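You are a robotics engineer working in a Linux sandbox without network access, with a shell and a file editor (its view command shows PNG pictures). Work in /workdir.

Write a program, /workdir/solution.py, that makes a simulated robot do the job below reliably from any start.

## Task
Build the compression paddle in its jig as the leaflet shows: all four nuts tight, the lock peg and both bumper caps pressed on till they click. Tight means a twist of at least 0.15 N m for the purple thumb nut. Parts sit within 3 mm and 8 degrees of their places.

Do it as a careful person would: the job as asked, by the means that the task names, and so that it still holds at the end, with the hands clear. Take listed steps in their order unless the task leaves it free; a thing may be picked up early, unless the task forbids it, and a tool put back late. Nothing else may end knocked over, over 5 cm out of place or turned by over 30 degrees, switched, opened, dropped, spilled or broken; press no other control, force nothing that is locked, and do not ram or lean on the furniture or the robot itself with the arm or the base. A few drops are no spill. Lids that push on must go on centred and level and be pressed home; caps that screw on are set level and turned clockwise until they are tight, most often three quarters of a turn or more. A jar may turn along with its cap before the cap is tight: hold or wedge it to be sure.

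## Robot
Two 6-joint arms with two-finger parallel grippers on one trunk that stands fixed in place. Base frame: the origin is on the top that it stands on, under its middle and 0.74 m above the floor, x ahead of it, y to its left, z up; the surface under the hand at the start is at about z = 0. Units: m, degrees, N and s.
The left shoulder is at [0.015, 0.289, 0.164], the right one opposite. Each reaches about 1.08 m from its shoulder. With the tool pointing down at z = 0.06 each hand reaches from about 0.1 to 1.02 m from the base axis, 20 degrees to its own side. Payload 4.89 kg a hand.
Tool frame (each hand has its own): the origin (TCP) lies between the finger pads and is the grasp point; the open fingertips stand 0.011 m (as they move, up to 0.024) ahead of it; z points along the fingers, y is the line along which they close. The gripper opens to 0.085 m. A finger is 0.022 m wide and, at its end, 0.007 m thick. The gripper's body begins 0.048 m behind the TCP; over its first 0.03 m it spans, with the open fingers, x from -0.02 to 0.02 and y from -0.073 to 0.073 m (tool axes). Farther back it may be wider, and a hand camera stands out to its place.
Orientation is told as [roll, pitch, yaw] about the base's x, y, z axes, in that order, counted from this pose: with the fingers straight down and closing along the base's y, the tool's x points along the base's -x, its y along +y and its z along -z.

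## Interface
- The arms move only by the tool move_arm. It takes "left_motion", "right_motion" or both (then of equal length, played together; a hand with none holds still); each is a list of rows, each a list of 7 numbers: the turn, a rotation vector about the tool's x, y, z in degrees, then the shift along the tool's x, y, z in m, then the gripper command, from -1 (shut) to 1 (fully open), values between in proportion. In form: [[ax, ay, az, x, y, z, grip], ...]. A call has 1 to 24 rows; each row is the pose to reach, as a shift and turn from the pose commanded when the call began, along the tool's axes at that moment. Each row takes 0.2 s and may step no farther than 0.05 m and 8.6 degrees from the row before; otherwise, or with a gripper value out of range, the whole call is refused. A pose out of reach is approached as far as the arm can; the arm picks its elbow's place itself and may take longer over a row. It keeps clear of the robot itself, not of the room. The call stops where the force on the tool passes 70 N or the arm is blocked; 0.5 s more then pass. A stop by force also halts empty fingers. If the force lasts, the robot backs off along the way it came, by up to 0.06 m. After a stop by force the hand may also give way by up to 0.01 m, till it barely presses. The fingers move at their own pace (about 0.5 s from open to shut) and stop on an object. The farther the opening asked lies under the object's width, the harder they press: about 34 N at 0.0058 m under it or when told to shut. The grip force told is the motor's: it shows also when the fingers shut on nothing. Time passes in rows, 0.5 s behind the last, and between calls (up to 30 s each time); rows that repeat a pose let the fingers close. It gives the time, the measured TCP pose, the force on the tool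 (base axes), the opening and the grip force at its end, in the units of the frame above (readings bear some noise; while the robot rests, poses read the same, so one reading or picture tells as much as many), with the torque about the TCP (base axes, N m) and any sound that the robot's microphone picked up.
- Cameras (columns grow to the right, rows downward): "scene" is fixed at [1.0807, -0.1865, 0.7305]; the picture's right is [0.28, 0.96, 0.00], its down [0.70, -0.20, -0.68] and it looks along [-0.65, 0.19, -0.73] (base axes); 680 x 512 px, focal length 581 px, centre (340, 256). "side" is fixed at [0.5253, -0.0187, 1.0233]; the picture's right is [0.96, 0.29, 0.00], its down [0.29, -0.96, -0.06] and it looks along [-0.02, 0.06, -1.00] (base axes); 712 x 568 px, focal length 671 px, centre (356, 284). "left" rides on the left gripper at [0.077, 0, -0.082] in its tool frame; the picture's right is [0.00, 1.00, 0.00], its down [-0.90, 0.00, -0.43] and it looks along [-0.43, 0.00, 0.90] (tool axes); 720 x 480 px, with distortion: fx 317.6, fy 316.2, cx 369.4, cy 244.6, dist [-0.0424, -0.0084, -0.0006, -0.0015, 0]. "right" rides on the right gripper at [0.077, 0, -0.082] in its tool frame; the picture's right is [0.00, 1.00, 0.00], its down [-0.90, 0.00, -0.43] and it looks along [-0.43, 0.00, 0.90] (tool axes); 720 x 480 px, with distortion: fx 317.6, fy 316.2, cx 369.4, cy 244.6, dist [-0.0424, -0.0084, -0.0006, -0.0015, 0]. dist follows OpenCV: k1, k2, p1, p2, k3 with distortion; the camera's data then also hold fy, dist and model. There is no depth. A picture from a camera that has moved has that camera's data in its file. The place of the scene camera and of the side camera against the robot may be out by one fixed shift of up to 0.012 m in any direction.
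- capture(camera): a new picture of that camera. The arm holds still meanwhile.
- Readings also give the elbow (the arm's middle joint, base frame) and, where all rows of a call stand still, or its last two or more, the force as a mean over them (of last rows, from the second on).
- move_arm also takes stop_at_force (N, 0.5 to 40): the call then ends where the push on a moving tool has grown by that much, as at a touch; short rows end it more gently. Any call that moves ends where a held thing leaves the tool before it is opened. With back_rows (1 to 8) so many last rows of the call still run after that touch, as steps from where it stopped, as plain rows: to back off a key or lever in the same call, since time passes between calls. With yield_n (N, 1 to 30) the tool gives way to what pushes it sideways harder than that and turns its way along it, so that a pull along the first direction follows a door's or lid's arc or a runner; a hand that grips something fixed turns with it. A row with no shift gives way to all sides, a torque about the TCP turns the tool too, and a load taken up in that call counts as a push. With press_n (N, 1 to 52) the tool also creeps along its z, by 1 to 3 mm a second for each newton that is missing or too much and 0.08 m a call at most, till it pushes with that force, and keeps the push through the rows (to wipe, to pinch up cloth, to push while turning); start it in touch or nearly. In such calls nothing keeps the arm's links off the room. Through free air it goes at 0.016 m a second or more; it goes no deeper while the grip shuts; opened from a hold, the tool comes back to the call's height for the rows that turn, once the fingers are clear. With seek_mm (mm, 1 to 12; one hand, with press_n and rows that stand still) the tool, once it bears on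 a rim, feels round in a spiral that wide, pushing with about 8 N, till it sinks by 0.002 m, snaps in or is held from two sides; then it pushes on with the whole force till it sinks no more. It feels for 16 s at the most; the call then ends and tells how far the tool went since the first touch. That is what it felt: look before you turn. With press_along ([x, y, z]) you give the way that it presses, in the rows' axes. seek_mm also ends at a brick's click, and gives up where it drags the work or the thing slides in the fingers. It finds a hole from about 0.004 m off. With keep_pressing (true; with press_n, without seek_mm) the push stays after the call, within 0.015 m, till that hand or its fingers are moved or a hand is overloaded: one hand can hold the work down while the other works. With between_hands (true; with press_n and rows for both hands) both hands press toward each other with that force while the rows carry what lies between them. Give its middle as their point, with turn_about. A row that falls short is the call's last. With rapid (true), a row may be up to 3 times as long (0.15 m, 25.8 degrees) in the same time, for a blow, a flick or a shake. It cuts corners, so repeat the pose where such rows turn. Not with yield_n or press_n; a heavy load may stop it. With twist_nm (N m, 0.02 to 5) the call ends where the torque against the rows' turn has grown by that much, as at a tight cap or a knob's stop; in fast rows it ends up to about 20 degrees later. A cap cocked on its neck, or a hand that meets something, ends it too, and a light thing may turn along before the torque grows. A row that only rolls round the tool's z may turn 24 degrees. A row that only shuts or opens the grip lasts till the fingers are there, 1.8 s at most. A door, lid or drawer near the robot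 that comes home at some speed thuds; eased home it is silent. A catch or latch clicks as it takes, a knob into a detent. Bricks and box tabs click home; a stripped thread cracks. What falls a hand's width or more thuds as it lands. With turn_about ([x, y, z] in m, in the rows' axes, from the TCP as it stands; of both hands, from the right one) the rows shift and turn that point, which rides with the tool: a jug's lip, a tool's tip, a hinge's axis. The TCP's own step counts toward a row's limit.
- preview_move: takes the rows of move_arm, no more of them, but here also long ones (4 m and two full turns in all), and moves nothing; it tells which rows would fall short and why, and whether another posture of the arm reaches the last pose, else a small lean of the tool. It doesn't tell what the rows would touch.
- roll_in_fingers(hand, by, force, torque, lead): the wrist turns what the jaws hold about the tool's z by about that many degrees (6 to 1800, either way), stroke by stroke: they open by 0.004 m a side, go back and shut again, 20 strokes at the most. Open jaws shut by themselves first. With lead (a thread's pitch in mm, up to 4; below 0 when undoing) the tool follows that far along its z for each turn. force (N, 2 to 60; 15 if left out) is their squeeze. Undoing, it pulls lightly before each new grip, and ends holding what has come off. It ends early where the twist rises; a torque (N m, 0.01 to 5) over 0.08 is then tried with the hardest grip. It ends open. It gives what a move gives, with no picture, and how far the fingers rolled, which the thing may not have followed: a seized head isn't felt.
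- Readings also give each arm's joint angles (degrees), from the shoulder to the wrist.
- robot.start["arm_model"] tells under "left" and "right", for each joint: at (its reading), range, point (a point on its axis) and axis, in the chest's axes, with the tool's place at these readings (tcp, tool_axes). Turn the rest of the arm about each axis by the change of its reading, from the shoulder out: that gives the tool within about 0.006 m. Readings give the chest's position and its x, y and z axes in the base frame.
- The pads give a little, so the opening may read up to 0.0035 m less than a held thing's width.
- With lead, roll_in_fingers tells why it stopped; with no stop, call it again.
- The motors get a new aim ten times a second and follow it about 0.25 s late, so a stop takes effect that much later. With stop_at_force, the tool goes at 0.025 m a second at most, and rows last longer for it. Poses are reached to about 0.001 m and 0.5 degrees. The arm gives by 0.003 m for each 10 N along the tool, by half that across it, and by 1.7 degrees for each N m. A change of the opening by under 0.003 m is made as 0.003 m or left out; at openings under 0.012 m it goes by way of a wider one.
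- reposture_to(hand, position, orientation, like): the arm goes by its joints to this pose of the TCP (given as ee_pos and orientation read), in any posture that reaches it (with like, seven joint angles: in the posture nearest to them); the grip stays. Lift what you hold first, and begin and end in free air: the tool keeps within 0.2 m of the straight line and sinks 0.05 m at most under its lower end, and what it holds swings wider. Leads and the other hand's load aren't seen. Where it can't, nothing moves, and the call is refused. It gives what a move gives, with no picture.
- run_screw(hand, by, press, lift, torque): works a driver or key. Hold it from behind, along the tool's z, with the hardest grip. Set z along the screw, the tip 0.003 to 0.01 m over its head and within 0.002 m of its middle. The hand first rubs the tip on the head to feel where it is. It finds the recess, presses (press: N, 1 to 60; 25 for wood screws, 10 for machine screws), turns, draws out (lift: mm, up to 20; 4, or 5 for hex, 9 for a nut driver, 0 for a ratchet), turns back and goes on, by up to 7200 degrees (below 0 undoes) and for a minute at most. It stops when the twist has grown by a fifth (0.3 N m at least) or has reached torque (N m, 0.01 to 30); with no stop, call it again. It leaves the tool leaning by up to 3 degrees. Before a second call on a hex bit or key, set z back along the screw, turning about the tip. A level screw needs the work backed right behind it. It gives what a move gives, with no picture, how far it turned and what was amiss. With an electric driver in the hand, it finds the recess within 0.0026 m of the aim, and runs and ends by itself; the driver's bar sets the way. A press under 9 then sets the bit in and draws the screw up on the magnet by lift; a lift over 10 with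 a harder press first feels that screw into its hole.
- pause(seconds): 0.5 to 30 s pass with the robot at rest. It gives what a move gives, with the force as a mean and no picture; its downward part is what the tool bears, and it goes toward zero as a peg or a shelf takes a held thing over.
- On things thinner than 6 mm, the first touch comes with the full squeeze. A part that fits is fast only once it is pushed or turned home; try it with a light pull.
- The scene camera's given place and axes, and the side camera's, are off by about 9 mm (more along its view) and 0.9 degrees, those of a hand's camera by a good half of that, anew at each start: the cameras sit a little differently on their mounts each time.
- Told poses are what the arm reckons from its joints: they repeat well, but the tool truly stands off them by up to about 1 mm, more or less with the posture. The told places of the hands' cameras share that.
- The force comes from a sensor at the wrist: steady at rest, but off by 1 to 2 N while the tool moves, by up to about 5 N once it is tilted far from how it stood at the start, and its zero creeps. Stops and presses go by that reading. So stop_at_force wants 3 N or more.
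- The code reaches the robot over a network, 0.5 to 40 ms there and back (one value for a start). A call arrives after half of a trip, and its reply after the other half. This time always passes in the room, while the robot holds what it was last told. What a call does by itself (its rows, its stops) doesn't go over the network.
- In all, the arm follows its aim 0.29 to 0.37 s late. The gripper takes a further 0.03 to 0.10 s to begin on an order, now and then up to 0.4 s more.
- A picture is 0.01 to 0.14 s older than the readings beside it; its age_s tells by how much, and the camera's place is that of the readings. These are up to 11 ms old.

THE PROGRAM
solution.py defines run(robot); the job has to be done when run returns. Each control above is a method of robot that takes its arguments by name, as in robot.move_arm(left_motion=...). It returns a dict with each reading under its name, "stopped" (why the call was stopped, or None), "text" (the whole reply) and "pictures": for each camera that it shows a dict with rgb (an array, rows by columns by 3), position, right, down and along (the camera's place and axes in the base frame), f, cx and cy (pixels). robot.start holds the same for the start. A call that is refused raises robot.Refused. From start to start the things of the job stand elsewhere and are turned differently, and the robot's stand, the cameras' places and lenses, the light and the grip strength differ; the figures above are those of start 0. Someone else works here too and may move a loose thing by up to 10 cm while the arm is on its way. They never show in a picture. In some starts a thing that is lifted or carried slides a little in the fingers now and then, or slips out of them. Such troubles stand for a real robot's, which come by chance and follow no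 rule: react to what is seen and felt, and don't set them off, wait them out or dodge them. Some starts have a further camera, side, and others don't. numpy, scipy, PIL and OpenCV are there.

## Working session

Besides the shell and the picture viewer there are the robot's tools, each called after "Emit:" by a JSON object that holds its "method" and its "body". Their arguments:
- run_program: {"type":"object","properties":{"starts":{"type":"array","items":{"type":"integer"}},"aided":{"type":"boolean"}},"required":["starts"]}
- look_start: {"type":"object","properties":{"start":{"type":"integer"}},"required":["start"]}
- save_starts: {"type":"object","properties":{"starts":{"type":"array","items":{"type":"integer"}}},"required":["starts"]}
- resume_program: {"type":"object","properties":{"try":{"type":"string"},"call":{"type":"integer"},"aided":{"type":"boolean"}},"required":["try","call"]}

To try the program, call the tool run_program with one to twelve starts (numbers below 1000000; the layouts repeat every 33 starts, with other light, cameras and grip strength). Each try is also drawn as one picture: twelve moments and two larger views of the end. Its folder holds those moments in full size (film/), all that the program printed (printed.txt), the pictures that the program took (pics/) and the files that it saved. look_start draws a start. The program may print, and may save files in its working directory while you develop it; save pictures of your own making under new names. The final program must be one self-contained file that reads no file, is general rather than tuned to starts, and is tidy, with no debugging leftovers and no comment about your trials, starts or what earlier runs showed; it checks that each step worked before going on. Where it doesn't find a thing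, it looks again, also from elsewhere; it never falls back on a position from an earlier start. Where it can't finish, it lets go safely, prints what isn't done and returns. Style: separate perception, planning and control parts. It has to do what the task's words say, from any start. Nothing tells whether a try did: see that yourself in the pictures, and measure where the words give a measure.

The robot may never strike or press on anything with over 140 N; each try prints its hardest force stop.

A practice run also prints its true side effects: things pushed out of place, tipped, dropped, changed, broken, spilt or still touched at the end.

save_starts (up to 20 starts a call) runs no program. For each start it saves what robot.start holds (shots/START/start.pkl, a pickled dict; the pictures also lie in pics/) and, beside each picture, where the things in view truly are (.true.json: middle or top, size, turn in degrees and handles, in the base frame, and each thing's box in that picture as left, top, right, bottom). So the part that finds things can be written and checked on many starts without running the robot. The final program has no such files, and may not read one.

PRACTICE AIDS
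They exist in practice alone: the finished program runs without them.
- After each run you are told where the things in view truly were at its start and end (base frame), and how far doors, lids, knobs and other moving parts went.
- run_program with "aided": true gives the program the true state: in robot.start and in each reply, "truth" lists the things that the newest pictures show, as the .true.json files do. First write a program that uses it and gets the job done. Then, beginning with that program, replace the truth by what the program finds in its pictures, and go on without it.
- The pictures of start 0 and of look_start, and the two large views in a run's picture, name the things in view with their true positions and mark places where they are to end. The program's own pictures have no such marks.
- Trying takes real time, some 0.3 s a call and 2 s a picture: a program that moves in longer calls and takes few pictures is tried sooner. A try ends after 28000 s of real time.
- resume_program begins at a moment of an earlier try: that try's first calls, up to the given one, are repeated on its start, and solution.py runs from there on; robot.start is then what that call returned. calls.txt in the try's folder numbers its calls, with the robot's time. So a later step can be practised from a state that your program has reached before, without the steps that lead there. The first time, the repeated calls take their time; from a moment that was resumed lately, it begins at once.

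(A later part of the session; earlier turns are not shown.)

```bash
cd /workdir; cat src/i_job.py
```

```text
# ---------------------------------------------------------------------------
# The job
# ---------------------------------------------------------------------------
SURVEY_HEIGHT, SURVEY_TURNS = 0.36, (0, 40, -40)
SURVEY = ((0.56, -0.14, -45), (0.44, -0.02, -135), (0.33, 0.15, -135), (0.27, 0.2, -45), (0.36, 0.02, 45))  # x, y, yaw
CALIBRATION = ((-150, 0.14, 0, 0), (-100, 0.10, -0.04, 0.04), (-50, 0.08, -0.03, 0), (0, 0.08, 0, 0),
               (50, 0.14, -0.02, 0.02), (100, 0.10, -0.04, -0.04), (150, 0.08, -0.03, 0))  # roll, height, shift
WORK_AREA = (0.4, -0.03)
CLOSE_UP = 0.085
ATTEMPTS = 8
SQUEEZE, CUP_SQUEEZE = 8 * MM, 5 * MM
NUT_TORQUE, NUT_PITCH = 0.25, 1.0
PRESS_FORCES = range(10, 51, 5)


class Setback(Exception):
    """Something went wrong that a fresh attempt may mend."""


class Job:
    """The left hand builds the paddle; the right one, whose arm would brush the leaflet, keeps out of the way."""

    def __init__(self, robot):
        self.robot, self.troubles = robot, (Setback, robot.Refused)
        self.hand, self.idle = Hand(robot, "left"), Hand(robot, "right")
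        self.bench, self.to_do = Bench(), list(STEPS)
        self.grasp = self.load = self.tool_on_seat = None
        self.work_views, self.looks, self.tried, self.barred = [], [], [], []

    # --- travelling --------------------------------------------------------

    def room(self, but=None):
        return Room(self.hand.arm, self.bench, self.idle.links(), but)

    def planner(self, but=None, now=None):
        return Planner(self.room(but), now or self.hand.aim, self.barred)

    def check_load(self):
        if self.load and not self.hand.squeezes:
            raise Setback("the part left the fingers")

    def go(self, goal, opening=None):
        """Travel to the goal by a clear way, with the load or with the fingers this far open."""
        hand, room = self.hand, self.room()
        widest = self.grasp.width if self.load else max(opening, hand.opening)
        route = room.route(hand.aim, goal, widest, self.load)
        if not route and not self.load and hand.opening > opening + 3 * MM:
            hand.set_grip(opening)
            route, widest = room.route(hand.aim, goal, opening), opening
        route = route or room.route(hand.aim, goal, widest, self.load, NARROW_GAP)
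        if route and not self.load:
            hand.grip = opening
        arrived = route and hand.follow(*route, pace=0.03 if self.load else ROW_SHIFT)
        self.check_load()
        if not arrived:
            self.barred.append(goal)
            raise Setback("the arm did not get there" if route else "there is no clear way")
        if not self.load and abs(hand.opening - opening) > 3 * MM:
            hand.set_grip(opening)

    def go_clear(self):
        """Take the empty hand high over the jig."""
        self.go(self.hand.arm.pose(self.bench.jig.p + UP * SURVEY_HEIGHT, -UP, 0), FULL_OPENING)

    # --- looking -----------------------------------------------------------

    def survey(self, turned):
        hand, views = self.hand, []
        for x, y, yaw in SURVEY:
            pose = fingers_down((x, y, SURVEY_HEIGHT), yaw + turned)
            if abs(hand.arm.roll(pose)) < ROLL_LIMIT:
                hand.grip = FULL_OPENING
                hand.follow(hand.aim.at_height(SURVEY_HEIGHT), pose)
                views.append(hand.look())
        return views

    def measure_camera(self, views):
        """Look at the jig from all sides to learn the camera's true place; tells how well the pictures agree."""
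        hand, jig, close = self.hand, self.bench.built[JIG.name], []
        for roll, height, *shift in CALIBRATION:
            pose = hand.arm.pose(jig.pose.p + UP * height, -UP, roll) @ Pose((*shift, 0))
            if self.room().gap(pose, FULL_OPENING) >= AMPLE_GAP:
                self.go(pose, FULL_OPENING)
                close.append(hand.look())
        fit = calibrate(views + close, jig.pose)
        jig.pose = fit.pose
        return fit.share

    def map_bench(self, views):
        self.bench.find_leaflet(views, WORK_AREA, 0.48)
        self.bench.find_furnishings(views, (WORK_AREA[0] - 0.05, WORK_AREA[1]), 0.52)
        self.bench.update(views, WORK_AREA, 0.44)

    def prepare(self):
        """Clear the right arm away, find the jig, measure the camera on it, and map the bench."""
        bench, idle = self.bench, self.idle
        idle.follow(idle.aim.at_height(max(SURVEY_HEIGHT, idle.aim.p[2])), idle.arm.parked())
        self.hand.unfold()
        for turned, agreement in zip(2 * SURVEY_TURNS, (0.85, 0.85, 0.85, 0.7, 0.6, 0.5)):
            views = self.survey(turned)
            self.hand.lens.gain = table_gain([view.raw for view in views])
            bench.find_jig(views, WORK_AREA, 0.4)
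            bench.find_leaflet(views, WORK_AREA, 0.48)
            if bench.built and bench.leaflet and self.measure_camera(views) > agreement:
                self.map_bench(views)
                return
        raise Setback("the jig and its leaflet were not found")

    def look_at(self, point, distance=CLOSE_UP, then=None):
        """A picture of the point, from another side than the earlier ones of this step."""
        earlier = [tool for target, tool in self.looks if flat_distance(target, point) < 0.03]
        pose = self.room().viewpoint(point, self.hand.aim, distance, earlier, then)
        if pose is None:
            raise Setback("there is no place to look from")
        self.looks.append((point, pose))
        self.go(pose, FULL_OPENING)
        return self.hand.look()

    def look_round(self, point):
        """Look from some height, from two sides, at all that lies round the point."""
        point = np.r_[point[:2], 0.01]
        self.bench.update([self.look_at(point, 0.17) for _ in range(2)], point, 0.19)

    def candidates(self, kind):
        """The known loose parts of this kind that the camera can get close to."""
        room = self.room()
        return [part for part in self.bench.loose
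                if part.kind is kind and room.viewpoint(part.centre, self.hand.aim, CLOSE_UP, [])]

    def search(self, kind):
        """Look over the whole bench, and closer at the jig and the trays, till there are candidates; returns them."""
        bench = self.bench
        for turned in SURVEY_TURNS:
            for place in (None, bench.jig, *bench.trays):
                if found := self.candidates(kind):
                    return found
                if place:
                    self.look_round(place.p)
                else:
                    self.go_clear()
                    bench.update(self.survey(turned), WORK_AREA, 0.44)
        return self.candidates(kind)

    def choose(self, kind):
        """The loose part of this kind that is likeliest to come easily."""
        def drawbacks(part):
            tries = sum(flat_distance(part.centre, spot) < 0.01 for spot in self.tried)
            if kind is PEG:
                return 0.1 * tries - part.quality
            return tries, not part.upright, flat_distance(part.centre, self.bench.jig.p)

        parts = self.search(kind)
        if not parts:
            raise Setback(f"no {kind.name} was found")
        return min(parts, key=drawbacks)

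    def inspect(self, step):
        """Look at the work, from further sides if need be; tells whether the step's part is seen where it was put."""
        bench = self.bench
        for _ in range(2):
            self.work_views = [self.look_at(bench.jig.at([0, 0, 0.04]), 0.11) for _ in range(2)]
            bench.follow_jig(self.work_views)
            for name, part in bench.built.items():
                if name != step.name and part.kind in (CUP, BLOCK, ARM):
                    bench.refit(name, self.work_views)
            if bench.refit(step.name, self.work_views):
                return True
        return False

    # --- fetching ----------------------------------------------------------

    def plan(self, step, part, now=None):
        transfer = self.planner(part, now).plan(part, step)
        if transfer is None:
            raise Setback("there is no room to take the part")
        return transfer

    def close_in(self, step, part):
        """Look at a part from two sides, ending over it; returns its next transfer, or None if it has moved."""
        bench, hand = self.bench, self.hand
        draft = self.planner(part).plan(part, step)
        ahead = draft and draft.grasp.tool
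        first = self.look_at(part.centre, then=ahead)
        seen = bench.recognise(part, first)
        if seen is None:
            bench.forget(part)
            self.look_round(part.centre)
            return None
        grasp = self.plan(step, seen, ahead).grasp
        self.go(grasp.tool.raised(HOVER), grasp.opening)
        second = hand.look()
        part = bench.recognise(seen, second) or seen
        if part not in bench.loose or flat_distance(part.centre, seen.centre) > 3 * MM:
            return None
        bench.sharpen(part, [first, second])
        return self.plan(step, part)

    def pick(self, grasp):
        hand, part = self.hand, grasp.part
        self.go(grasp.tool.raised(HOVER), grasp.opening)
        reached = hand.approach(grasp.tool)
        if not (reached and hand.close_on(grasp.width, CUP_SQUEEZE if part.kind is CUP else SQUEEZE)):
            self.barred.append(grasp.tool)
            raise Setback("the fingers missed the part" if reached else "the fingers met something")
        self.bench.forget(part)
        self.grasp, self.load = grasp, Part(part.kind, grasp.held)
        hand.lift(HOVER)
        self.check_load()

    def let_go(self):
        self.hand.set_grip(self.grasp.opening)
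        self.load = None
        self.hand.lift(HOVER)

    def set_down(self, goal):
        """Put the load on a free spot; returns it as a loose part."""
        tool, part = goal @ self.load.pose.inverse(), Part(self.load.kind, goal)
        self.go(tool.raised(HOVER / 2))
        self.hand.lower(tool, 5 * MM)
        self.bench.loose.append(part)
        self.let_go()
        return part

    def fetch(self, step):
        """Get a part into the fingers so that it can go to its seat, moving it or turning it over first if need be."""
        part = None
        for _ in range(8):
            part = part or self.choose(step.kind)
            self.tried.append(part.centre)
            transfer, part = self.close_in(step, part), None
            if transfer:
                self.pick(transfer.grasp)
                if transfer.final:
                    return transfer
                part = self.set_down(transfer.goal)
        raise Setback("the part could not be taken")

    # --- putting in --------------------------------------------------------

    def seated(self, step, height):
        """The tool's pose while it holds the step's part this high over its seat."""
        return (step.seat(self.bench) @ self.tool_on_seat).raised(height)

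    def insert(self, step, transfer):
        """Lower the load into its seat, aiming by a last look at the work."""
        hand, bench = self.hand, self.bench
        self.tool_on_seat = step.seat(bench).inverse() @ transfer.goal @ self.load.pose.inverse()
        hand.clicks = hand.rolled = 0
        for _ in range(3):
            self.go(self.seated(step, step.entry + 0.015))
            view = hand.look()
            in_the_way = [(step.kind.shape, view.tool @ self.load.pose)]
            if bench.follow_jig([view], in_the_way):
                self.work_views = []
                continue
            for base in step.bases:
                bench.refit(base, self.work_views + [view], in_the_way)
            goal = self.seated(step, step.rest)
            excess = hand.lower(goal, step.entry - step.rest + 4 * MM)
            if step.snug and hand.squeezes and step.leeway < excess < step.entry + SLIDE:
                excess = hand.feel_in(goal)
            home = 1 * MM - OVERSHOOT < excess < step.leeway or hand.clicks
            if not home:
                hand.lift(0.015)
            if home or not hand.squeezes:  # a part that leaves the fingers here may well stand in its seat
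                bench.built[step.name] = Part(step.kind, step.seat(bench).raised(step.rest))
                self.check_load()
                return
        raise Setback("the part does not go in")

    def screw_down(self, step):
        """Run the nut down its stud till it is tight."""
        def round_the_nut():
            return self.seated(step, max(0.0, turns - hand.rolled / 360) * NUT_PITCH * MM)

        hand, turns = self.hand, step.rest / MM / NUT_PITCH
        if not self.load:
            self.go(round_the_nut().raised(HOVER), self.grasp.opening)
            hand.approach(round_the_nut())
        self.load = None
        for _ in range(int(turns / 2) + 1):
            if tight := hand.screw(720, NUT_TORQUE, NUT_PITCH):
                break
            if abs(hand.pose.p[2] - round_the_nut().p[2]) > 1.5 * MM:
                hand.approach(hand.aim.at_height(round_the_nut().p[2]))
        hand.lift(HOVER)
        if not tight or hand.rolled < (turns - 2) * 360:
            raise Setback("the nut does not run down tight")

    def over_post(self, step, height, opening):
        """The tool's pose with the fingertips this high over the step's seat."""
        return Pose(step.seat(self.bench).p + UP * (height + fingertip_reach(opening)), self.seated(step, 0).R)

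    def straighten(self, step):
        """Pinch a part that stands askew on its post from two sides."""
        hand, width = self.hand, step.kind.width
        tool, opening = self.over_post(step, step.rest + 3 * MM, width), width + 10 * MM
        for quarter in (90, 0):
            tools = [tool @ Pose(R=turn(UP, quarter + flip)) for flip in (0, 180)]
            best = self.planner(self.bench.built[step.name]).best_of(tools, width, opening)
            if best is not None:
                self.go(tools[best].raised(HOVER), opening)
                if hand.approach(tools[best]):
                    hand.close_on(width, SQUEEZE)
                    hand.set_grip(opening)
                hand.lift(HOVER)

    def touch_top(self, step, forces=()):
        """Feel for the part's top with shut fingers and press it till it clicks; tells whether it is there."""
        hand, tool = self.hand, self.over_post(step, step.kind.height, 0.0)
        above = tool.raised(HOVER - step.kind.height)
        self.go(above, 0.0)
        felt = hand.lower(tool, step.rest + 5 * MM) > -OVERSHOOT / 2
        for force in forces:
            if felt and not hand.clicks:
                hand.press(force, step.push(self.bench))
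        hand.follow(above, pace=0.015)
        return felt

    def press_home(self, step):
        """Push on the part's top, harder and harder, till it clicks."""
        hand = self.hand
        if self.load:
            self.let_go()
        elif not hand.clicks:
            self.straighten(step)
        if not hand.clicks:
            self.touch_top(step, PRESS_FORCES)
        if not hand.clicks:
            raise Setback("the part does not click")

    def secure(self, step):
        """Finish off a part that is in its seat. The torque, a click or else a look shows that it is home."""
        if step.rest:
            (self.press_home if step.pressed else self.screw_down)(step)
            self.bench.built[step.name].pose = step.seat(self.bench)
        elif self.load:
            self.let_go()
        if not self.inspect(step) and not step.rest:
            raise Setback("the part is not seen in its seat")

    # --- the whole job -----------------------------------------------------

    def empty_hand(self):
        """Set down what is held, on a free spot or else where it was taken, or draw the empty fingers back."""
        hand = self.hand
        if self.load and hand.squeezes:
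            transfer = self.planner().to_free_spot(self.grasp, self.to_do[0], hand.pose.p)
            self.set_down(transfer.goal if transfer else self.grasp.part.pose)
            return
        self.load = None
        if hand.squeezes:
            hand.set_grip(min(hand.opening + 0.01, FULL_OPENING))
        hand.lift(max(0.0, 0.11 - hand.aim.p[2]))

    def recover(self, step):
        """Empty the hand and take a fresh look at the place where things went wrong."""
        spot, held = self.hand.pose.p, self.load and self.hand.squeezes
        self.empty_hand()
        if step.name in self.bench.built:
            if self.inspect(step) or step.pressed and self.touch_top(step):
                return
            del self.bench.built[step.name]
        if not held:
            self.look_round(spot)

    def do(self, step):
        self.looks, self.tried, self.barred = [], [], []
        for attempt in range(ATTEMPTS):
            try:
                if attempt:
                    self.recover(step)
                if attempt and attempt % 3 == 0:
                    self.go_clear()
                    self.map_bench(self.survey(0))
                if step.name not in self.bench.built:
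                    self.insert(step, self.fetch(step))
                self.secure(step)
                return
            except self.troubles as trouble:
                print(f"{step.name}: {trouble}")
        raise Setback(f"the {step.name} did not succeed in {ATTEMPTS} attempts")

    def finish(self):
        """Leave the bench with the hand empty and clear."""
        try:
            self.empty_hand()
            if self.bench.built:
                self.go_clear()
        except self.troubles:
            if self.load:
                self.hand.lower(self.hand.aim.at_height(0.0), 0.0)
                self.let_go()
        print("Not done: " + ", ".join(step.name for step in self.to_do) if self.to_do else "The paddle is built.")

    def run(self):
        try:
            self.prepare()
            while self.to_do:
                self.do(self.to_do[0])
                self.to_do.pop(0)
        except self.troubles as trouble:
            print(f"Stopping: {trouble}")
        finally:
            self.finish()


def run(robot):
    Job(robot).run()
```

```bash
cd /workdir; cat src/0_head.py src/h_control.py src/g_arm.py; cat dev/xlib.py; cat dev/none.py
```

```text
"""Builds the compression paddle in its jig, in the order of the leaflet.

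Perception finds things in the hand cameras' pictures and keeps a model of the bench. Planning chooses grasps and
routes that keep the whole arm clear of that model. Control moves one hand. The job ties them together and checks
each step before it goes on.
"""
import re
from functools import cached_property, lru_cache
from itertools import islice, product

import cv2
import numpy as np
from scipy import ndimage
from scipy.spatial import cKDTree
from scipy.spatial.transform import Rotation


# ---------------------------------------------------------------------------
# Control: one hand
# ---------------------------------------------------------------------------
ROW_SHIFT, ROW_TURN, ROWS_PER_CALL = 0.04, 7.5, 24
TOUCH_FORCE, FEEL_FORCE = 6.0, 9.0
OVERSHOOT = 6 * MM


def fingers_down(position, yaw):
    return Pose(position, turn(UP, yaw) @ FINGERS_DOWN)


class Hand:
    """Moves one arm. `pose` is where the tool is, `aim` where it was last told to be."""

    def __init__(self, robot, side):
        self.robot, self.side = robot, side
        self.arm, self.lens = Linkage(robot.start, side), Lens()
        self.clicks = self.rolled = 0
        self.read(robot.start)
        self.aim, self.grip = self.pose, self.opening

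    def read(self, reply):
        def told(name):
            return np.array(reply[f"{self.side}_{name}"], float)

        axes = Rotation.from_euler("xyz", told("orientation"), degrees=True).as_matrix() @ FINGERS_DOWN
        self.pose, self.opening = Pose(told("ee_pos"), axes), float(told("grip_width"))
        self.squeezes = told("grip_force") > 8
        self.clicks += bool(re.search("heard:.*(snap|click)", reply.get("text", "")))
        return reply

    def play(self, poses, **options):
        """One call through the given poses; tells whether it ran to its end."""
        command = float(np.clip(2 * self.grip / FULL_OPENING - 1, -1, 1))
        steps = [self.aim.inverse() @ pose for pose in poses]
        rows = [[*Rotation.from_matrix(s.R).as_rotvec(degrees=True).tolist(), *s.p.tolist(), command] for s in steps]
        stopped = self.read(self.robot.move_arm(**{self.side + "_motion": rows}, **options))["stopped"]
        lag = np.r_[self.pose.p - poses[-1].p, Rotation.from_matrix(self.pose.R @ poses[-1].R.T).as_rotvec()]
        if stopped or not self.is_at(poses[-1]):
            self.aim = self.pose
        else:
            self.aim = poses[-1].nudged(0.4 * lag) if np.linalg.norm(steps[-1].p) > 0.02 else poses[-1]
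        return not stopped

    def is_at(self, pose):
        return np.linalg.norm(self.pose.p - pose.p) < 2 * MM and self.pose.angle_to(pose) < 2

    def follow(self, *goals, pace=ROW_SHIFT, **options):
        """Go in straight lines through the goals; tells whether the last one was reached."""
        for way in (goals, goals[-1:]):
            poses = [self.aim]
            for goal in way:
                if np.linalg.norm(goal.p - poses[-1].p) > 0.01 * MM or goal.angle_to(poses[-1]) > 0.01:
                    poses += self.arm.line(poses[-1], goal, pace, ROW_TURN) + [goal] * (1 if goal is goals[-1] else 2)
            for first in range(1, len(poses), ROWS_PER_CALL):
                if not self.play(poses[first:first + ROWS_PER_CALL], **options):
                    return False
            if self.is_at(goals[-1]) or options or np.linalg.norm(self.pose.p - goals[-1].p) > 0.02:
                break
        return self.is_at(goals[-1])

    def approach(self, goal):
        """Go straight to the goal unless something is touched on the way."""
        return self.follow(goal, pace=0.005, stop_at_force=TOUCH_FORCE)

    def lower(self, goal, slow_from):
        """Go down to a touch that is expected at the goal; tells how much higher the tool has stopped."""
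        if self.approach(goal.raised(slow_from)):
            self.follow(goal.raised(-OVERSHOOT), pace=0.002, stop_at_force=TOUCH_FORCE)
        return self.pose.p[2] - goal.p[2]

    def feel_in(self, goal):
        """Feel round on the rim that the load bears on till it sinks; tells how much higher than the goal it ends."""
        self.play([self.aim] * 2, press_n=FEEL_FORCE, seek_mm=2.5)
        self.aim = self.pose
        return self.pose.p[2] - goal.p[2]

    def lift(self, height):
        self.follow(self.aim.raised(height), pace=0.015)

        self.grip = opening
        self.play([self.aim])

    def close_on(self, width, squeeze):
        """Close the fingers to less than the width; tells whether they then hold a thing that wide."""
        for _ in range(2):
            self.set_grip(width - squeeze)
            if self.squeezes and abs(self.opening + 1 * MM - width) < 3.5 * MM:
                return True
        return False

    def press(self, force, direction):
        self.play([self.aim] * 5, press_n=force, press_along=(direction @ self.aim.R).tolist())

    def screw(self, degrees, torque, pitch):
        """Turn a nut clockwise in the fingers; tells whether the twist reached the torque."""
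        reply = self.read(self.robot.roll_in_fingers(hand=self.side, by=degrees, force=15, torque=torque, lead=pitch))
        self.aim, self.grip = self.pose, self.opening
        self.rolled += reply["fingers rolled"]
        return "twist" in (reply["stopped"] or "")

    def unfold(self):
        """Bring a wrist that is flipped over into the usual posture."""
        if self.arm.flipped:
            self.follow(self.pose.at_height(0.45))
            self.arm.flipped = False
            goal = self.arm.pose(self.pose.p + 0.1 * X_AXIS, -UP, 0)
            like = [float(angle) for angle in self.arm.posture(goal.p, -UP).joints(0)]
            self.read(self.robot.reposture_to(hand=self.side, position=goal.p.tolist(),
                                              orientation=[0, 0, goal.yaw + 180], like=like))
            self.aim = self.pose

    def links(self):
        """Capsules round the arm and its hand as they stand."""
        hand = self.pose.at([0, 0, -0.12]), self.pose.p, 0.06
        return self.arm.posture(self.pose.p, self.pose.R[:, 2]).links() + [hand]

    def look(self):
        picture = self.robot.capture(camera=self.side)["pictures"][self.side]
        return View(picture, self.pose, self.opening, self.lens)


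# ---------------------------------------------------------------------------
# Planning: an arm's reach, and the room that it needs
# ---------------------------------------------------------------------------
FULL_OPENING = 0.085
ROLL_LIMIT = 168.0


class Linkage:
    """One arm in its elbow-up posture; the tool hangs beyond the wrist, unless that is `flipped`."""

    def __init__(self, start, side):
        model = start["arm_model"][side]
        point = np.array(model["point"]) + start["chest position"]
        tcp, across = np.array(model["tcp"]) + start["chest position"], np.array(model["axis"][1])
        self.sign = 1 if side == "left" else -1
        self.base, self.ranges = point[0], np.array(model["range"])
        self.shoulder_offset, self.elbow_offset, self.wrist_offset = (
            abs((point[i] - point[0]) @ across) for i in (1, 3, 5))
        self.upper, self.fore = (np.linalg.norm(np.cross(point[b] - point[a], across)) for a, b in ((1, 3), (3, 4)))
        self.wrist = abs((point[6] - point[5]) @ np.array(model["axis"][5]))
        self.tool = abs((tcp - point[5]) @ np.array(model["axis"][6]))
        self.flipped = start[f"{side}_joint angles"][5] < 0

    def posture(self, position, pointing):
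        return Posture(self, np.asarray(position, float), np.asarray(pointing, float))

    def roll(self, pose):
        """How far the last joint stands from the middle of its range."""
        rest = self.posture(pose.p, pose.R[:, 2]).rest_axes
        return bearing(rest.T @ pose.R[:, 0])

    def pose(self, position, pointing, roll):
        return Pose(position, self.posture(position, pointing).rest_axes @ turn(UP, roll))

    def line(self, start, goal, pace, turn_pace):
        """Poses along a straight line, with the tool turned the way that keeps the last joint in its range."""
        rolls = self.roll(start), self.roll(goal)

        def between(share):
            return self.pose(start.p + share * (goal.p - start.p),
                             unit(start.R[:, 2] + share * (goal.R[:, 2] - start.R[:, 2])),
                             rolls[0] + share * (rolls[1] - rolls[0]))

        fine = [between(share) for share in np.linspace(0, 1, 13)]
        sharpest = 12 * max(a.angle_to(b) for a, b in zip(fine, fine[1:]))
        count = max(1, int(np.ceil(max(np.linalg.norm(goal.p - start.p) / pace, sharpest / turn_pace))))
        return [between(i / count) for i in range(1, count + 1)]

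    def parked(self):
        """High over its own shoulder, leaning away from the bench."""
        ahead = heading(-self.sign * 14)
        inward = -self.sign * np.cross(UP, ahead)
        return self.pose(self.base * (1, 1, 0) + 0.22 * ahead + self.wrist_offset * inward + 0.56 * UP, -UP, 0)


class Posture:
    """Where an arm's joints are while its tool is at a position and points a given way."""

    def __init__(self, arm, position, pointing):
        self.arm, self.pointing = arm, pointing
        self.hub = position - arm.tool * pointing
        radius = flat_distance(self.hub, arm.base)
        self.swing = bearing(self.hub - arm.base) + arm.sign * np.degrees(np.arcsin(min(1, arm.wrist_offset / radius)))
        ahead, left = heading(self.swing), heading(self.swing + 90)
        self.inward = -arm.sign * left
        self.outward = unit(np.cross(pointing, left))
        self.rest_axes = np.c_[-self.outward, np.cross(self.outward, pointing), pointing]
        self.wrist = self.hub + (1 if arm.flipped else -1) * arm.wrist * self.outward
        out, up = (self.wrist - arm.base) @ ahead, self.wrist[2] - arm.base[2]
        span = np.hypot(out, up)
        self.bend, lift = (float(np.degrees(np.arccos(np.clip(cosine, -1, 1)))) for cosine in (
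            (span ** 2 - arm.upper ** 2 - arm.fore ** 2) / (2 * arm.upper * arm.fore),
            (span ** 2 + arm.upper ** 2 - arm.fore ** 2) / (2 * arm.upper * span)))
        self.lean = 90 - np.degrees(np.arctan2(up, out)) - lift
        self.elbow = arm.base + arm.upper * (turn(left, self.lean) @ UP)
        self.reachable = radius > arm.wrist_offset + 0.05 and out > 0.02 and 18 < self.bend < 156.5

    def joints(self, roll):
        """The seven joint readings of this posture."""
        arm = self.arm
        drop = np.degrees(np.arctan2(self.outward[2], self.outward @ heading(self.swing)))
        sideways = np.degrees(np.arccos(self.pointing @ self.inward))
        return [-arm.sign * self.swing, self.lean, 0.0, self.bend, self.lean + self.bend + drop, sideways,
                -arm.sign * roll]

    def allows(self, roll):
        joints = np.array(self.joints(roll))[[0, 1, 4, 5]]
        low, high = self.arm.ranges[[0, 1, 4, 5]].T
        return self.reachable and abs(roll) <= ROLL_LIMIT and bool(np.all((joints > low + 4) & (joints < high - 4)))

    def links(self):
        """Capsules (end, end, radius) round the links, from the foot to the flange."""
        arm, inward = self.arm, self.inward
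        shoulder, forearm = arm.shoulder_offset * inward, arm.elbow_offset * inward
        wrist_end = self.wrist - arm.wrist_offset * inward
        return [(arm.base * (1, 1, 0), arm.base + 0.02 * UP, 0.070),
                (arm.base, arm.base + 1.1 * shoulder, 0.062),
                (arm.base + shoulder, self.elbow + shoulder, 0.058),
                (self.elbow + forearm, self.elbow + 1.1 * shoulder, 0.060),
                (self.elbow + forearm, wrist_end + forearm, 0.042),
                (wrist_end - 0.012 * inward, self.wrist, 0.044),
                (self.wrist - 0.015 * self.outward, self.hub, 0.044),
                (self.hub - 0.015 * self.pointing, self.hub + (arm.tool - 0.115) * self.pointing, 0.044)]


# ======== dev logging ========
import pickle,time,os,traceback
np.set_printoptions(precision=1,suppress=True,linewidth=200)
LOG=open('log.txt','w'); SHOTS=[]; STATE={'t':0,'job':None,'truth':None,'fit':Fit(None,0,1)}
def log(*a): print('%6.1f'%STATE['t'],*a,file=LOG,flush=True)
def brief(r): return ' '.join(l for l in r['text'].split('\n') if not l.startswith(('clock','left_','right_','chest','left joints','right joints'))).replace("the force on the tool changed by as much as was asked; the commanded pose now lies on the row's line, as far along as the tool got",'TOUCH')[:300]
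_read=Hand.read
def read(self,reply):
    _read(self,reply); STATE['t']=reply.get('clock',STATE['t']); self.force=np.array(reply[self.side+'_force']); self.moment=np.array(reply[self.side+'_moment']); self.squeeze=reply[self.side+'_grip_force']
    b=brief(reply) if reply is not self.robot.start else ''
    if b.strip(): log('   ~',self.side,self.pose.p*1000,'F',self.force,'M',np.round(self.moment*100),'w%.1f g%.0f'%(self.opening*1000,self.squeeze),b)
    return reply
Hand.read=read
def look(self):
    r=self.robot.capture(camera=self.side); pic=r['pictures'][self.side]; STATE['truth']=r.get('truth')
    who='/'.join(f.name for f in traceback.extract_stack()[-7:-1] if f.name not in('w','do','run','_run','<module>','<listcomp>'))
    n=len(SHOTS); SHOTS.append(dict(pic={k:v for k,v in pic.items() if k!='rgb'},p=self.pose.p,R=self.pose.R,opening=self.opening,truth=r.get('truth'),who=who,t=STATE['t'],mount=(self.lens.mount.p,self.lens.mount.R),gain=self.lens.gain))
    cv2.imwrite('v%03d.png'%n,pic['rgb'][...,::-1]); pickle.dump(SHOTS,open('shots.pkl','wb')); log('  look',n,who)
    return View(pic,self.pose,self.opening,self.lens)
Hand.look=look
NAME={'cup':'spot cup','block':'block','side arm':'side arm','nut':'nut','cap':'cap','red pin':'red','yellow pin':'yellow','lock peg':'peg','jig':'jig'}
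def vs(p):
    l=[t for t in STATE['truth'] or [] if NAME[p.kind.name] in t['name']]
    s='%s %s t%.0f q%.2f'%(p.kind.name,p.centre*1000,p.pose.tilt,p.quality)
    if not l: return s
    t=min(l,key=lambda t:flat_distance(t['centre'],p.centre))
    return s+' | true-est %s z%.1f tilt %s'%((np.array(t['centre'])-p.centre)[:2]*1000,(t['foot_top_z'][0]-p.bottom)*1000,t['tilt'])
def wrap_(owner,name,after=None,before=None):
    f=getattr(owner,name) if isinstance(owner,type) else owner[name]
    def w(*a,**k):
        if before: before(*a,**k)
        r=f(*a,**k)
        if after: after(r,*a,**k)
        return r
    setattr(owner,name,w) if isinstance(owner,type) else owner.__setitem__(name,w)
_print=print
def print(*a,**k):
    if 'file' in k: return _print(*a,**k)
    log('PRINT',*a); _print('%.0f'%STATE['t'],*a)
def dump(job,name): pickle.dump(dict(mount=(job.hand.lens.mount.p,job.hand.lens.mount.R),gain=job.hand.lens.gain,leaflet=(job.bench.leaflet.p,job.bench.leaflet.R),table=job.bench.table,trays=[(t.p,t.R) for t in job.bench.trays],clutter=job.bench.clutter,
    loose=[(p.kind.name,p.pose.p,p.pose.R,p.quality) for p in job.bench.loose],built={n:(p.kind.name,p.pose.p,p.pose.R) for n,p in job.bench.built.items()},aim=(job.hand.aim.p,job.hand.aim.R),calls=STATE.get('calls',0)),open('state_%s.pkl'%name.replace(' ','_'),'wb'))
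wrap_(Job,'do',before=lambda j,s,*a:(log('STEP',s.name,'loose',len(j.bench.loose),'call',STATE.get('calls')),dump(j,s.name)))
wrap_(Job,'pick',before=lambda j,g:log(' pick',vs(g.part),'yaw%.0f tilt%d h%.1f s%.1f open%.0f tip%d roll%.0f'%(g.yaw,g.tilt,g.height,g.shift,g.opening*1000,g.tip,j.hand.arm.roll(g.tool))),after=lambda r,j,g:log(' held w%.1f g%.0f'%(j.hand.opening*1000,j.hand.squeeze)))
wrap_(Job,'set_down',before=lambda j,g:log(' set_down at',g.p*1000,'tilt %.0f'%g.tilt))
wrap_(Hand,'lower',after=lambda r,h,g,s:log('  lowered, off goal',(h.pose.p-g.p)*1000,'F',h.force))
wrap_(Hand,'press',after=lambda r,h,f,d:log('  press',f,h.pose.p*1000,'F',h.force,'clicks',h.clicks))
def true_in_tool(view,kind,pose):
    p=Part(kind,view.tool@pose); l=[t for t in STATE['truth'] or [] if NAME[kind.name] in t['name']]
    if not l: return ''
    t=min(l,key=lambda t:flat_distance(t['centre'],p.centre)); d=np.array(t['centre'])-p.centre; d[2]=t['foot_top_z'][0]-p.bottom
    return '%s tilt %s'%(d@view.tool.R*1000,t['tilt'])
wrap_(globals(),'fit_pose',after=lambda r,*a,**k:STATE.__setitem__('fit',r))
def _rf0(b,name,*a,**k): STATE['old']=b.built[name].pose
def _rf(ok,b,name,*a,**k):
    r=STATE['fit']; log('  refit' if ok else '  REFIT FAILED',name,'d',(r.pose.p-STATE['old'].p)*1000,'%.1f deg share %.2f n%d'%(wrap(r.pose.yaw-STATE['old'].yaw),r.share,r.agreeing),vs(b.built[name]).split('|')[-1] if STATE['truth'] else '')
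wrap_(Bench,'refit',before=_rf0,after=_rf)
def _fj(r,b,views,screens=()):
    log('  JIG MOVED' if r else '  jig','share %.2f n%d'%(STATE['fit'].share,STATE['fit'].agreeing),('in tool '+true_in_tool(views[0],STATE['job'].load.kind,STATE['job'].load.pose)) if screens and STATE['truth'] else '')
wrap_(Bench,'follow_jig',after=_fj)
def _sh0(b,part,*a): STATE['old']=part.centre
wrap_(Bench,'sharpen',before=_sh0,after=lambda r,b,part,*a:log('  sharpen',r,'d',(part.centre-STATE['old'])*1000,'share %.2f n%d'%(STATE['fit'].share,STATE['fit'].agreeing)))
wrap_(Bench,'recognise',after=lambda r,b,p,v:log('  recognised',vs(r) if r else 'NONE for '+vs(p)))
wrap_(globals(),'calibrate',after=lambda r,v,*a:log('calibrated share %.2f n%d views %d mount'%(r.share,r.agreeing,len(v)),(v[0].lens.mount.p-Lens.NOMINAL.p)*1000))
wrap_(Job,'prepare',after=lambda r,j:log('prepared',[p.kind.name[:4]+('%.2f'%p.quality if p.kind is PEG else '') for p in j.bench.loose]))
wrap_(Job,'__init__',after=lambda r,j,*a:STATE.__setitem__('job',j))

class Counting:
    def __init__(s,robot,start=None): s.r=robot; s.Refused=robot.Refused; s.start=start or robot.start
    def __getattr__(s,n):
        f=getattr(s.r,n)
        def w(**k):
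            r=f(**k); STATE['calls']=STATE.get('calls',0)+1; return r
        return w
def restore(robot,folder,name):
    """Job as it was before the named step of an earlier try."""
    d=pickle.load(open('/workdir/runs/%s/state_%s.pkl'%(folder,name.replace(' ','_')),'rb')); st=pickle.load(open('/workdir/runs/%s/start.pkl'%folder,'rb'))
    pickle.dump(st,open('start.pkl','wb')); STATE['calls']=d['calls']; r=Counting(robot,st); job=Job(r); rep=r.pause(seconds=0.5); job.hand.read(rep); job.idle.read(rep)
    job.hand.arm.flipped=False; job.hand.aim=Pose(*d['aim']); job.hand.grip=FULL_OPENING; job.idle.aim=job.idle.pose
    K={k.name:k for k in list(PARTS)+[JIG]}; B=job.bench; B.leaflet=Pose(*d['leaflet']); B.table=d['table']; B.trays=[Pose(*t) for t in d['trays']]; B.clutter=d['clutter']
    B.loose=[Part(K[k],Pose(p,R),q) for k,p,R,q in d['loose']]; B.built={n:Part(K[k],Pose(p,R)) for n,(k,p,R) in d['built'].items()}
    job.hand.lens.mount=Pose(*d['mount']); job.hand.lens.gain=d['gain']; job.to_do=job.to_do[[s.name for s in STEPS].index(name):]; job.prepare=lambda:None
    return job
_run=run
def run(robot):
    pickle.dump({k:v for k,v in robot.start.items() if k!='pictures'},open('start.pkl','wb'))
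    try: _run(Counting(robot))
    except Exception: log(traceback.format_exc()); raise
```

```bash
cd /workdir; cat src/gg_room.py
```

```text
TRUNK = Shape(("grey", Cylinder(0, 0, 56, (0, 70))), ("dark", Box((-140, 72), (-36, 36), (60, 112))),
              ("dark", Cylinder(-10, 0, 30, (112, 600))), spacing=10.0)
HAND_CAMERA = Box((35, 105), (-25, 25), (-125, -65))
AMPLE_GAP, TRAVEL_GAP, NARROW_GAP, LEAST_GAP = 20 * MM, 8 * MM, 3 * MM, 1.2 * MM
SLIDE = 6 * MM  # room is kept for a load that slides down in the fingers


def beads(links):
    """Balls (x, y, z, radius) that fill the capsules."""
    return np.array([(*point, radius + 2 * MM) for a, b, radius in links
                     for point in np.linspace(a, b, int(np.linalg.norm(b - a) / 0.025) + 2)])


@lru_cache(None)
def hand_boxes(opening):
    return Shape(*gripper(opening).pieces, ("black", HAND_CAMERA)).bounds


def box_gap(balls, pose, lows, highs):
    """The least distance between the balls and boxes that stand in the pose's frame."""
    points, reach = pose.local(balls[:, :3]), balls[:, 3:] + AMPLE_GAP
    near = np.all((points > lows.min(0) - reach) & (points < highs.max(0) + reach), 1)
    if not near.any():
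        return AMPLE_GAP
    outside = np.maximum(np.maximum(lows[:, None] - points[near], points[near] - highs[:, None]), 0)
    return float((np.sqrt((outside ** 2).sum(-1).min(0)) - balls[near, 3]).min())


class Room:
    """The space that one arm may use: all but the things on the bench, the trunk and the other arm."""

    def __init__(self, arm, bench, other_links, but=None):
        self.arm, self.bench = arm, bench
        low = [part.pose.at(part.kind.shape.skin) for part in bench.parts if part is not but]
        low += [tray.at(TRAY_RIM.skin) for tray in bench.trays]
        groups = [padded(np.concatenate([np.zeros((0, 3))] + low), 0.0), padded(TRUNK.skin, 4 * MM),
                  padded(bench.clutter, 20 * MM), padded(beads(other_links)[:, :3], 0.08)]
        groups += [padded(pose.at(shape.skin), 7 * MM) for shape, pose in bench.screens]
        self.balls = np.concatenate(groups)
        self.floor_plan = cKDTree(self.balls[self.balls[:, 2] < 0.2, :2])
        self.trees = [(cKDTree(group[:, :3]), group[0, 3]) for group in groups if len(group)]

    def gap(self, tool, opening, load=None):
        """How much room is left round the arm and its load, up to AMPLE_GAP; below zero if the pose is impossible."""
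        posture = self.arm.posture(tool.p, tool.R[:, 2])
        if not posture.allows(bearing(posture.rest_axes.T @ tool.R[:, 0])):
            return -1.0
        links = posture.links()
        moving, own = beads(links[2:]), beads(links[:5]) + (0, 0, 0, 6 * MM)
        gaps = [(tree.query(moving[:, :3], distance_upper_bound=radius + 0.09)[0] - moving[:, 3]).min()
                - radius - 4 * MM for tree, radius in self.trees]
        gaps += [(moving[:, 2] - moving[:, 3]).min() - 10 * MM, tool.at(HAND_CAMERA.corners())[:, 2].min() - 8 * MM]
        balls = np.concatenate([self.balls, own])
        gaps.append(box_gap(balls, tool, *hand_boxes(round(opening, 3))))
        if load:
            gaps += [box_gap(balls, (tool @ load.pose).raised(-sag), *load.kind.shape.bounds) for sag in (0, SLIDE)]
        return min(AMPLE_GAP, *gaps)

    def route(self, start, goal, opening, load=None, margin=TRAVEL_GAP):
        """The poses to pass on the lowest way to the goal that keeps the margin, or None."""
        ends = [(pose.p, max(self.gap(pose, opening, load), -0.01) - 1 * MM) for pose in (start, goal)]

        def clear(vias):
            for a, b in zip([start] + vias, vias):
                for pose in self.arm.line(a, b, 0.015, 8.0):
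                    wanted = min(margin, *(gap + 0.15 * np.linalg.norm(pose.p - p) for p, gap in ends))
                    if self.gap(pose, opening, load) < wanted:
                        return False
            return True

        if clear([goal]):
            return [goal]
        roll = (self.arm.roll(start) + self.arm.roll(goal)) / 2
        for open_place in (self.bench.jig.p, self.arm.base + 0.28 * heading(-self.arm.sign * 30)):
            for rise in (0.0, 0.015, 0.03, 0.05, 0.08, 0.12, 0.17, 0.24):
                height = min(start.p[2], goal.p[2]) + rise
                up, over = (pose.at_height(max(pose.p[2], height)) for pose in (start, goal))
                hub = self.arm.pose(open_place, -UP, roll).at_height(height)
                for vias in ([up, over], [up, hub, over], [hub]):
                    if clear(vias + [goal]):
                        return vias + [goal]
        return None

    def viewpoint(self, point, now, distance, earlier, then=None):
        """A pose from which the camera sees the point, from another side than in the `earlier` poses or `then`."""
        def cost(pose, tilt):
            alike = sum(weight for other, weight in others if pose.R[:2, 0] @ other.R[:2, 0] > 0.35)
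            turning = sum(abs(self.arm.roll(pose) - self.arm.roll(end)) for end in (now, then) if end)
            return 6 * abs(tilt) + 400 * alike + turning

        others = [(pose, 0.6 ** age) for age, pose in enumerate(reversed(earlier + [then] * bool(then)))]
        options = []
        for tilt, yaw in product((0, -25, 25, 45), YAWS):
            axes = leaning(yaw, tilt)
            pose = Pose(point - axes[:, 2] * distance, axes)
            options.append((cost(pose, tilt), pose))
        for _, pose in sorted(options, key=lambda option: option[0]):
            if self.gap(pose, FULL_OPENING) >= TRAVEL_GAP:
                return pose
        return None

    def has_room_for(self, part):
        footprint = part.pose.at(part.kind.shape.skin)[::3, :2]
        return self.floor_plan.query(footprint)[0].min() > 8 * MM and all(
            self.bench.on_table(xy, 0.02) for xy in part.pose.at(part.kind.shape.corners)[::4])

    def free_spots(self, near, radius):
        """Level spots with this much room, within easy reach, the nearest first."""
        grid = patch(*((c - 0.36, c + 0.36) for c in self.bench.jig.p[:2]), 0.012)
        reach = np.linalg.norm(grid - self.arm.base[:2], axis=1)
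        room = self.floor_plan.query(grid)[0]
        cost = np.linalg.norm(grid - near[:2], axis=1) - 3 * np.minimum(room, radius + 0.025)
        cost[(room < radius) | (reach < 0.3) | (reach > 0.8)] = np.inf
        while np.isfinite(cost.min()):
            spot = grid[cost.argmin()]
            if self.bench.on_table(spot, radius + 0.03):
                cost[np.linalg.norm(grid - spot, axis=1) < 0.035] = np.inf
                yield spot
            else:
                cost[cost.argmin()] = np.inf


# ---------------------------------------------------------------------------
# Planning: grasps and transfers
# ---------------------------------------------------------------------------
YAWS = range(0, 360, 15)
FINGER_HALF_WIDTH = 11.0
HOVER = 0.06
GOOD_GAP, GOOD_BITE, LEAST_BITE = 5 * MM, 6 * MM, -2 * MM
# For an upright part, as {choice: cost}: fingertips over its foot (mm), shift (mm), turn (degrees). The peg is put on
# by its head, so that its foot can swing onto the post without cocking it much.
HOLDS = {
    CUP: ({14: 0, 20: 2}, {0: 0}, {0: 0, 15: 0.2, -15: 0.2, 30: 0.4, -30: 0.4, 45: 0.8, -45: 0.8}),
    BLOCK: ({10: 0, 16: 2}, {0: 0, 12: 3, -12: 3}, {0: 0}),
    ARM: ({2.5: 0, 9: 8}, {0: 0, 18: 3, -18: 3}, {0: 0}),
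    NUT: ({3: 0, 9.5: 4}, {0: 0, 4: 2, -4: 2}, None),
    CAP: ({3: 0, 9.5: 4}, {0: 0, 5: 2, -5: 2}, None),
    PEG: ({17: 0, 5: 1, 9.5: 2}, {0: 0, 5: 2, -5: 2}, None),
    RED_PIN: ({14: 0}, {0: 0, 6: 2, -6: 2}, None),
    YELLOW_PIN: ({14: 0}, {0: 0, 6: 2, -6: 2}, None),
}
SLACKS = {12: 0, 7: 2}
TILTS = {0: 0, -15: 3, 15: 3, -30: 4, 30: 4, 45: 6, 55: 8}
STEEPEST_TILT = 70


def leaning(yaw, tilt):
    """The tool's axes, leaning about the line along which it closes; a positive tilt lifts the camera's side."""
    return turn(UP, yaw) @ turn(Y_AXIS, tilt) @ FINGERS_DOWN


class Grasp:
    """A way to take a part where it is.

    The closed fingertips end `height` over its underside and `shift` beside its middle, and open `slack` wider than
    `width` (mm). The part is to be turned over by `tip` degrees about the line along which the fingers close.
    """

    def __init__(self, part, cost, yaw, tilt, height, shift, width, slack, tip=0):
        self.part, self.cost, self.tip = part, cost * MM, tip
        self.yaw, self.tilt, self.height, self.shift = yaw, tilt, height, shift
        self.width, self.opening = width, width + slack * MM

    @cached_property
    def tool(self):
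        lean, axes = FINGER_HALF_WIDTH * np.sin(np.radians(self.tilt)), leaning(self.yaw, self.tilt)
        offset = heading(self.yaw) * (self.shift - lean) + UP * (self.height + abs(lean))
        tips = np.r_[self.part.centre[:2], self.part.bottom] + offset * MM
        return Pose(tips - axes[:, 2] * fingertip_reach(self.width), axes)

    @property
    def held(self):
        """The part's pose in the tool's frame."""
        return self.tool.inverse() @ self.part.pose

    @property
    def bite(self):
        """How far within the edge of the pads a round part is pressed."""
        if not self.part.kind.radius or self.plain:
            return GOOD_BITE
        across, _, ahead = self.held.at(np.outer(self.part.kind.waist, UP)).T
        return np.minimum(FINGER_HALF_WIDTH * MM - np.abs(across), fingertip_reach(self.width) - ahead).max()

    @property
    def plain(self):
        """Upright, centred and at the height that suits the part best."""
        return self.part.upright and self.tilt == self.shift == HOLDS[self.part.kind][0][self.height] == 0


def carrying_grasps(part):
    """Grasps that keep the part's attitude."""
    kind = part.kind
    heights, shifts, turns = HOLDS[kind]
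    if part.lying:
        top = bearing(part.pose.R[:, 2])
        heights, shifts = {2: 0, 9.5: 4}, {0: 0, 4: 0.5, -4: 0.5, 7: 1, -7: 1}
        spans = [(top + yaw, kind.height if yaw % 180 else kind.width, yaw % 180 / 45) for yaw in range(0, 360, 90)]
    elif kind.radius:
        spans = [(yaw, kind.width, 0) for yaw in YAWS]
    else:
        spans = [(part.pose.yaw + yaw + flip, kind.width, cost) for yaw, cost in turns.items() for flip in (0, 180)]
    slacks = {5: 0} if kind is CUP else SLACKS
    return [Grasp(part, cost + TILTS[tilt] + heights[height] + shifts[shift] + slacks[slack],
                  yaw, tilt, height, shift, width, slack)
            for (yaw, width, cost), tilt, height, shift, slack in product(spans, TILTS, heights, shifts, slacks)]


def turning_grasps(part):
    """Grasps that stand a lying part up, or lay one down that stands on its head."""
    kind = part.kind
    if not part.lying:
        return [Grasp(part, cost, yaw, 60, 2.5, 16.5 - kind.radius / MM, kind.width, slack, -90)
                for yaw in YAWS for slack, cost in SLACKS.items()]
    foot = bearing(-part.pose.R[:, 2])
    return [Grasp(part, cost + extra, foot + flip, tilt, 1.5, kind.height / MM / 2 + shift, kind.width, slack,
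                  min(part.pose.tilt, STEEPEST_TILT - tilt))
            for flip in ((0,) if kind.two_ended else (0, 180))
            for tilt, shift, extra in ((-30, -17.5, 0), (-30, -13.5, 3), (-20, -16.5, 2), (-20, -13, 5))
            for slack, cost in SLACKS.items()]


class Transfer:
    """A grasp, and the pose in which its part is to be let go: in its seat (`final`), or on a free spot."""

    def __init__(self, grasp, goal, final=False):
        self.grasp, self.goal, self.final = grasp, goal, final


class Planner:
    """Plans how a part gets to its seat from the tool's pose `now`; `barred` are tool poses that have failed."""

    def __init__(self, room, now, barred):
        self.room, self.now, self.barred = room, now, barred

    def access(self, tool, width, opening):
        """The least gap while the fingers come down to the tool's pose and close, or open and go up."""
        gap = self.room.gap(tool, width)
        for height in (0.0, HOVER, 0.012, 0.03):
            if gap >= LEAST_GAP:
                gap = min(gap, self.room.gap(tool.raised(height), opening))
        return gap

    def penalty(self, tool):
        return 20 * MM * sum(flat_distance(tool.p, bad.p) < 0.008 and tool.angle_to(bad) < 20 for bad in self.barred)

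    def usable(self, grasps):
        """The grasps for which there is room, the best first."""
        def cost(grasp):
            return grasp.cost + abs(wrap(grasp.yaw + 180 - self.now.yaw)) / 200 * MM

        waiting = []
        for grasp in sorted(grasps, key=cost):
            while waiting and waiting[0][0] <= cost(grasp):
                yield waiting.pop(0)[1]
            if grasp.bite > LEAST_BITE and (gap := self.access(grasp.tool, grasp.width, grasp.opening)) >= LEAST_GAP:
                risk = max(0.0, GOOD_GAP - gap) + 2 * max(0.0, GOOD_BITE - grasp.bite) + self.penalty(grasp.tool)
                waiting.append((cost(grasp) + risk, grasp))
                waiting.sort(key=lambda entry: entry[0])
        yield from (grasp for _, grasp in waiting)

    def best_of(self, tools, width, opening, sweep=(0,), near=None):
        """The index of the tool pose with the most room and the least turning, or None."""
        arm, losses = self.room.arm, []
        for tool in tools:
            gap = self.access(tool, width, opening)
            for roll in sweep:
                if gap >= LEAST_GAP and roll:
                    gap = min(gap, self.room.gap(tool @ Pose(R=turn(UP, roll)), opening))
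            turning = abs(arm.roll(tool) - arm.roll(near or self.now)) / 200 * MM
            losses.append(max(0.0, GOOD_GAP - gap) + turning + self.penalty(tool) if gap >= LEAST_GAP else np.inf)
        return int(np.argmin(losses)) if np.isfinite(min(losses)) else None

    def to_seat(self, part, step, tries):
        seats = [step.seat(self.room.bench) @ Pose(R=turn(UP, yaw)) for yaw in step.turns]
        grasps = [grasp for grasp in carrying_grasps(part) if grasp.plain or not part.kind.radius]
        for grasp in islice(self.usable(grasps), 2 if part.kind.radius else tries):
            tools = [seat @ grasp.held.inverse() for seat in seats]
            best = self.best_of(tools, grasp.width, grasp.opening, step.sweep, grasp.tool)
            if best is not None:
                return Transfer(grasp, seats[best], final=True)
        return None

    def to_free_spot(self, grasp, step, near):
        """Where to set the part down so that it can be taken again in a better way."""
        part, kind = grasp.part, grasp.part.kind
        for spot in islice(self.room.free_spots(near, kind.width / 2 + 0.026), 12):
            for spin in sorted(YAWS, key=lambda yaw: abs(wrap(yaw))):
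                turned = Part(kind, Pose(R=turn(UP, spin) @ turn(grasp.tool.R[:, 1], grasp.tip) @ part.pose.R))
                shift = np.r_[spot - turned.centre[:2], self.room.bench.floor(spot) - turned.bottom]
                rested = Part(kind, turned.pose.shifted(shift))
                tool = rested.pose @ grasp.held.inverse()
                if self.penalty(tool) or not self.room.has_room_for(rested):
                    continue
                if self.access(tool, grasp.width, grasp.opening) < NARROW_GAP:
                    continue
                onward = (self.to_seat(rested, step, 6) if rested.upright
                          else next(self.usable(turning_grasps(rested)), None))
                if onward and self.room.route(grasp.tool.raised(HOVER), tool.raised(HOVER / 2), grasp.width,
                                              Part(kind, grasp.held)):
                    return Transfer(grasp, rested.pose)
        return None

    def plan(self, part, step):
        """The next transfer of a part on its way to the step's seat, or None."""
        if part.upright and (direct := self.to_seat(part, step, 30)):
            return direct
        for grasps in ([] if part.upright else turning_grasps(part), carrying_grasps(part)):
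            for grasp in islice(self.usable(grasps), 6):
                if transfer := self.to_free_spot(grasp, step, part.centre):
                    return transfer
        return None


# ---------------------------------------------------------------------------
# Planning: the steps of the leaflet
# ---------------------------------------------------------------------------
class Step:
    """One part to put in. Its seat lies at `offset` (mm) in the frame of its base, or of both its bases.

    On its way down it meets the work `entry` mm over the seat, and rests `rest` mm over it till it is fastened. It is
    in if it stops within `leeway` of that; a nut or the peg is in at any touch, as only its stud or post can stop it.
    A `snug` part may have to be felt in.
    """

    def __init__(self, name, kind, bases, offset, entry, rest=0.0):
        self.name, self.kind, self.bases = name, kind, bases
        self.offset, self.entry, self.rest = Pose(np.array(offset) * MM), entry * MM, rest * MM
        self.turns = YAWS if kind.radius else (0,) if kind.two_ended else (0, 180)
        self.sweep = range(-120, 121, 30) if kind is NUT else (0,)
        self.leeway = (9 if kind in (NUT, PEG) else 2.5) * MM
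        self.snug, self.pressed = kind in (CAP, RED_PIN, YELLOW_PIN), kind in (PEG, CAP)

    def seat(self, bench):
        first, *others = (bench.built[name].pose @ self.offset for name in self.bases)
        if not others:
            return first
        along = first.p - others[0].p
        return Pose.level((first.p + others[0].p) / 2 - unit(along) * np.mean(ARM_HOLES) * MM, bearing(along))

    def push(self, bench):
        """The direction of a press. On an arm's free end it leans inward, as a straight push would tip the work up."""
        inward = unit((bench.jig.at([0, -0.02, 0]) - self.seat(bench).p) * (1, 1, 0))
        return unit(0.55 * inward - UP) if self.kind is CAP else -UP


NAMED_SIDES = {"left": -1, "right": 1}
STEPS = (
    Step("cup", CUP, ["jig"], (0, -43, 10), 7),
    Step("block", BLOCK, ["jig"], (0, 57, 10), 9.5),
    *(Step(f"{side} arm", ARM, ["block", "cup"], (60 * s, 0, 28), 18) for side, s in NAMED_SIDES.items()),
    *(Step(f"{side} nut on the {base}", NUT, [base], (60 * s, 0, 40), 6, 6)
      for base in ("block", "cup") for side, s in NAMED_SIDES.items()),
    Step("yellow pin", YELLOW_PIN, ["block"], (30, 0, 17), 11),
    Step("red pin", RED_PIN, ["block"], (-30, 0, 17), 11),
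    Step("lock peg", PEG, ["block"], (0, 0, 28), 8, 7.5),
    *(Step(f"{side} cap", CAP, [f"{side} arm"], (ARM_POST, 0, 12), 8, 1.2) for side in NAMED_SIDES))
```

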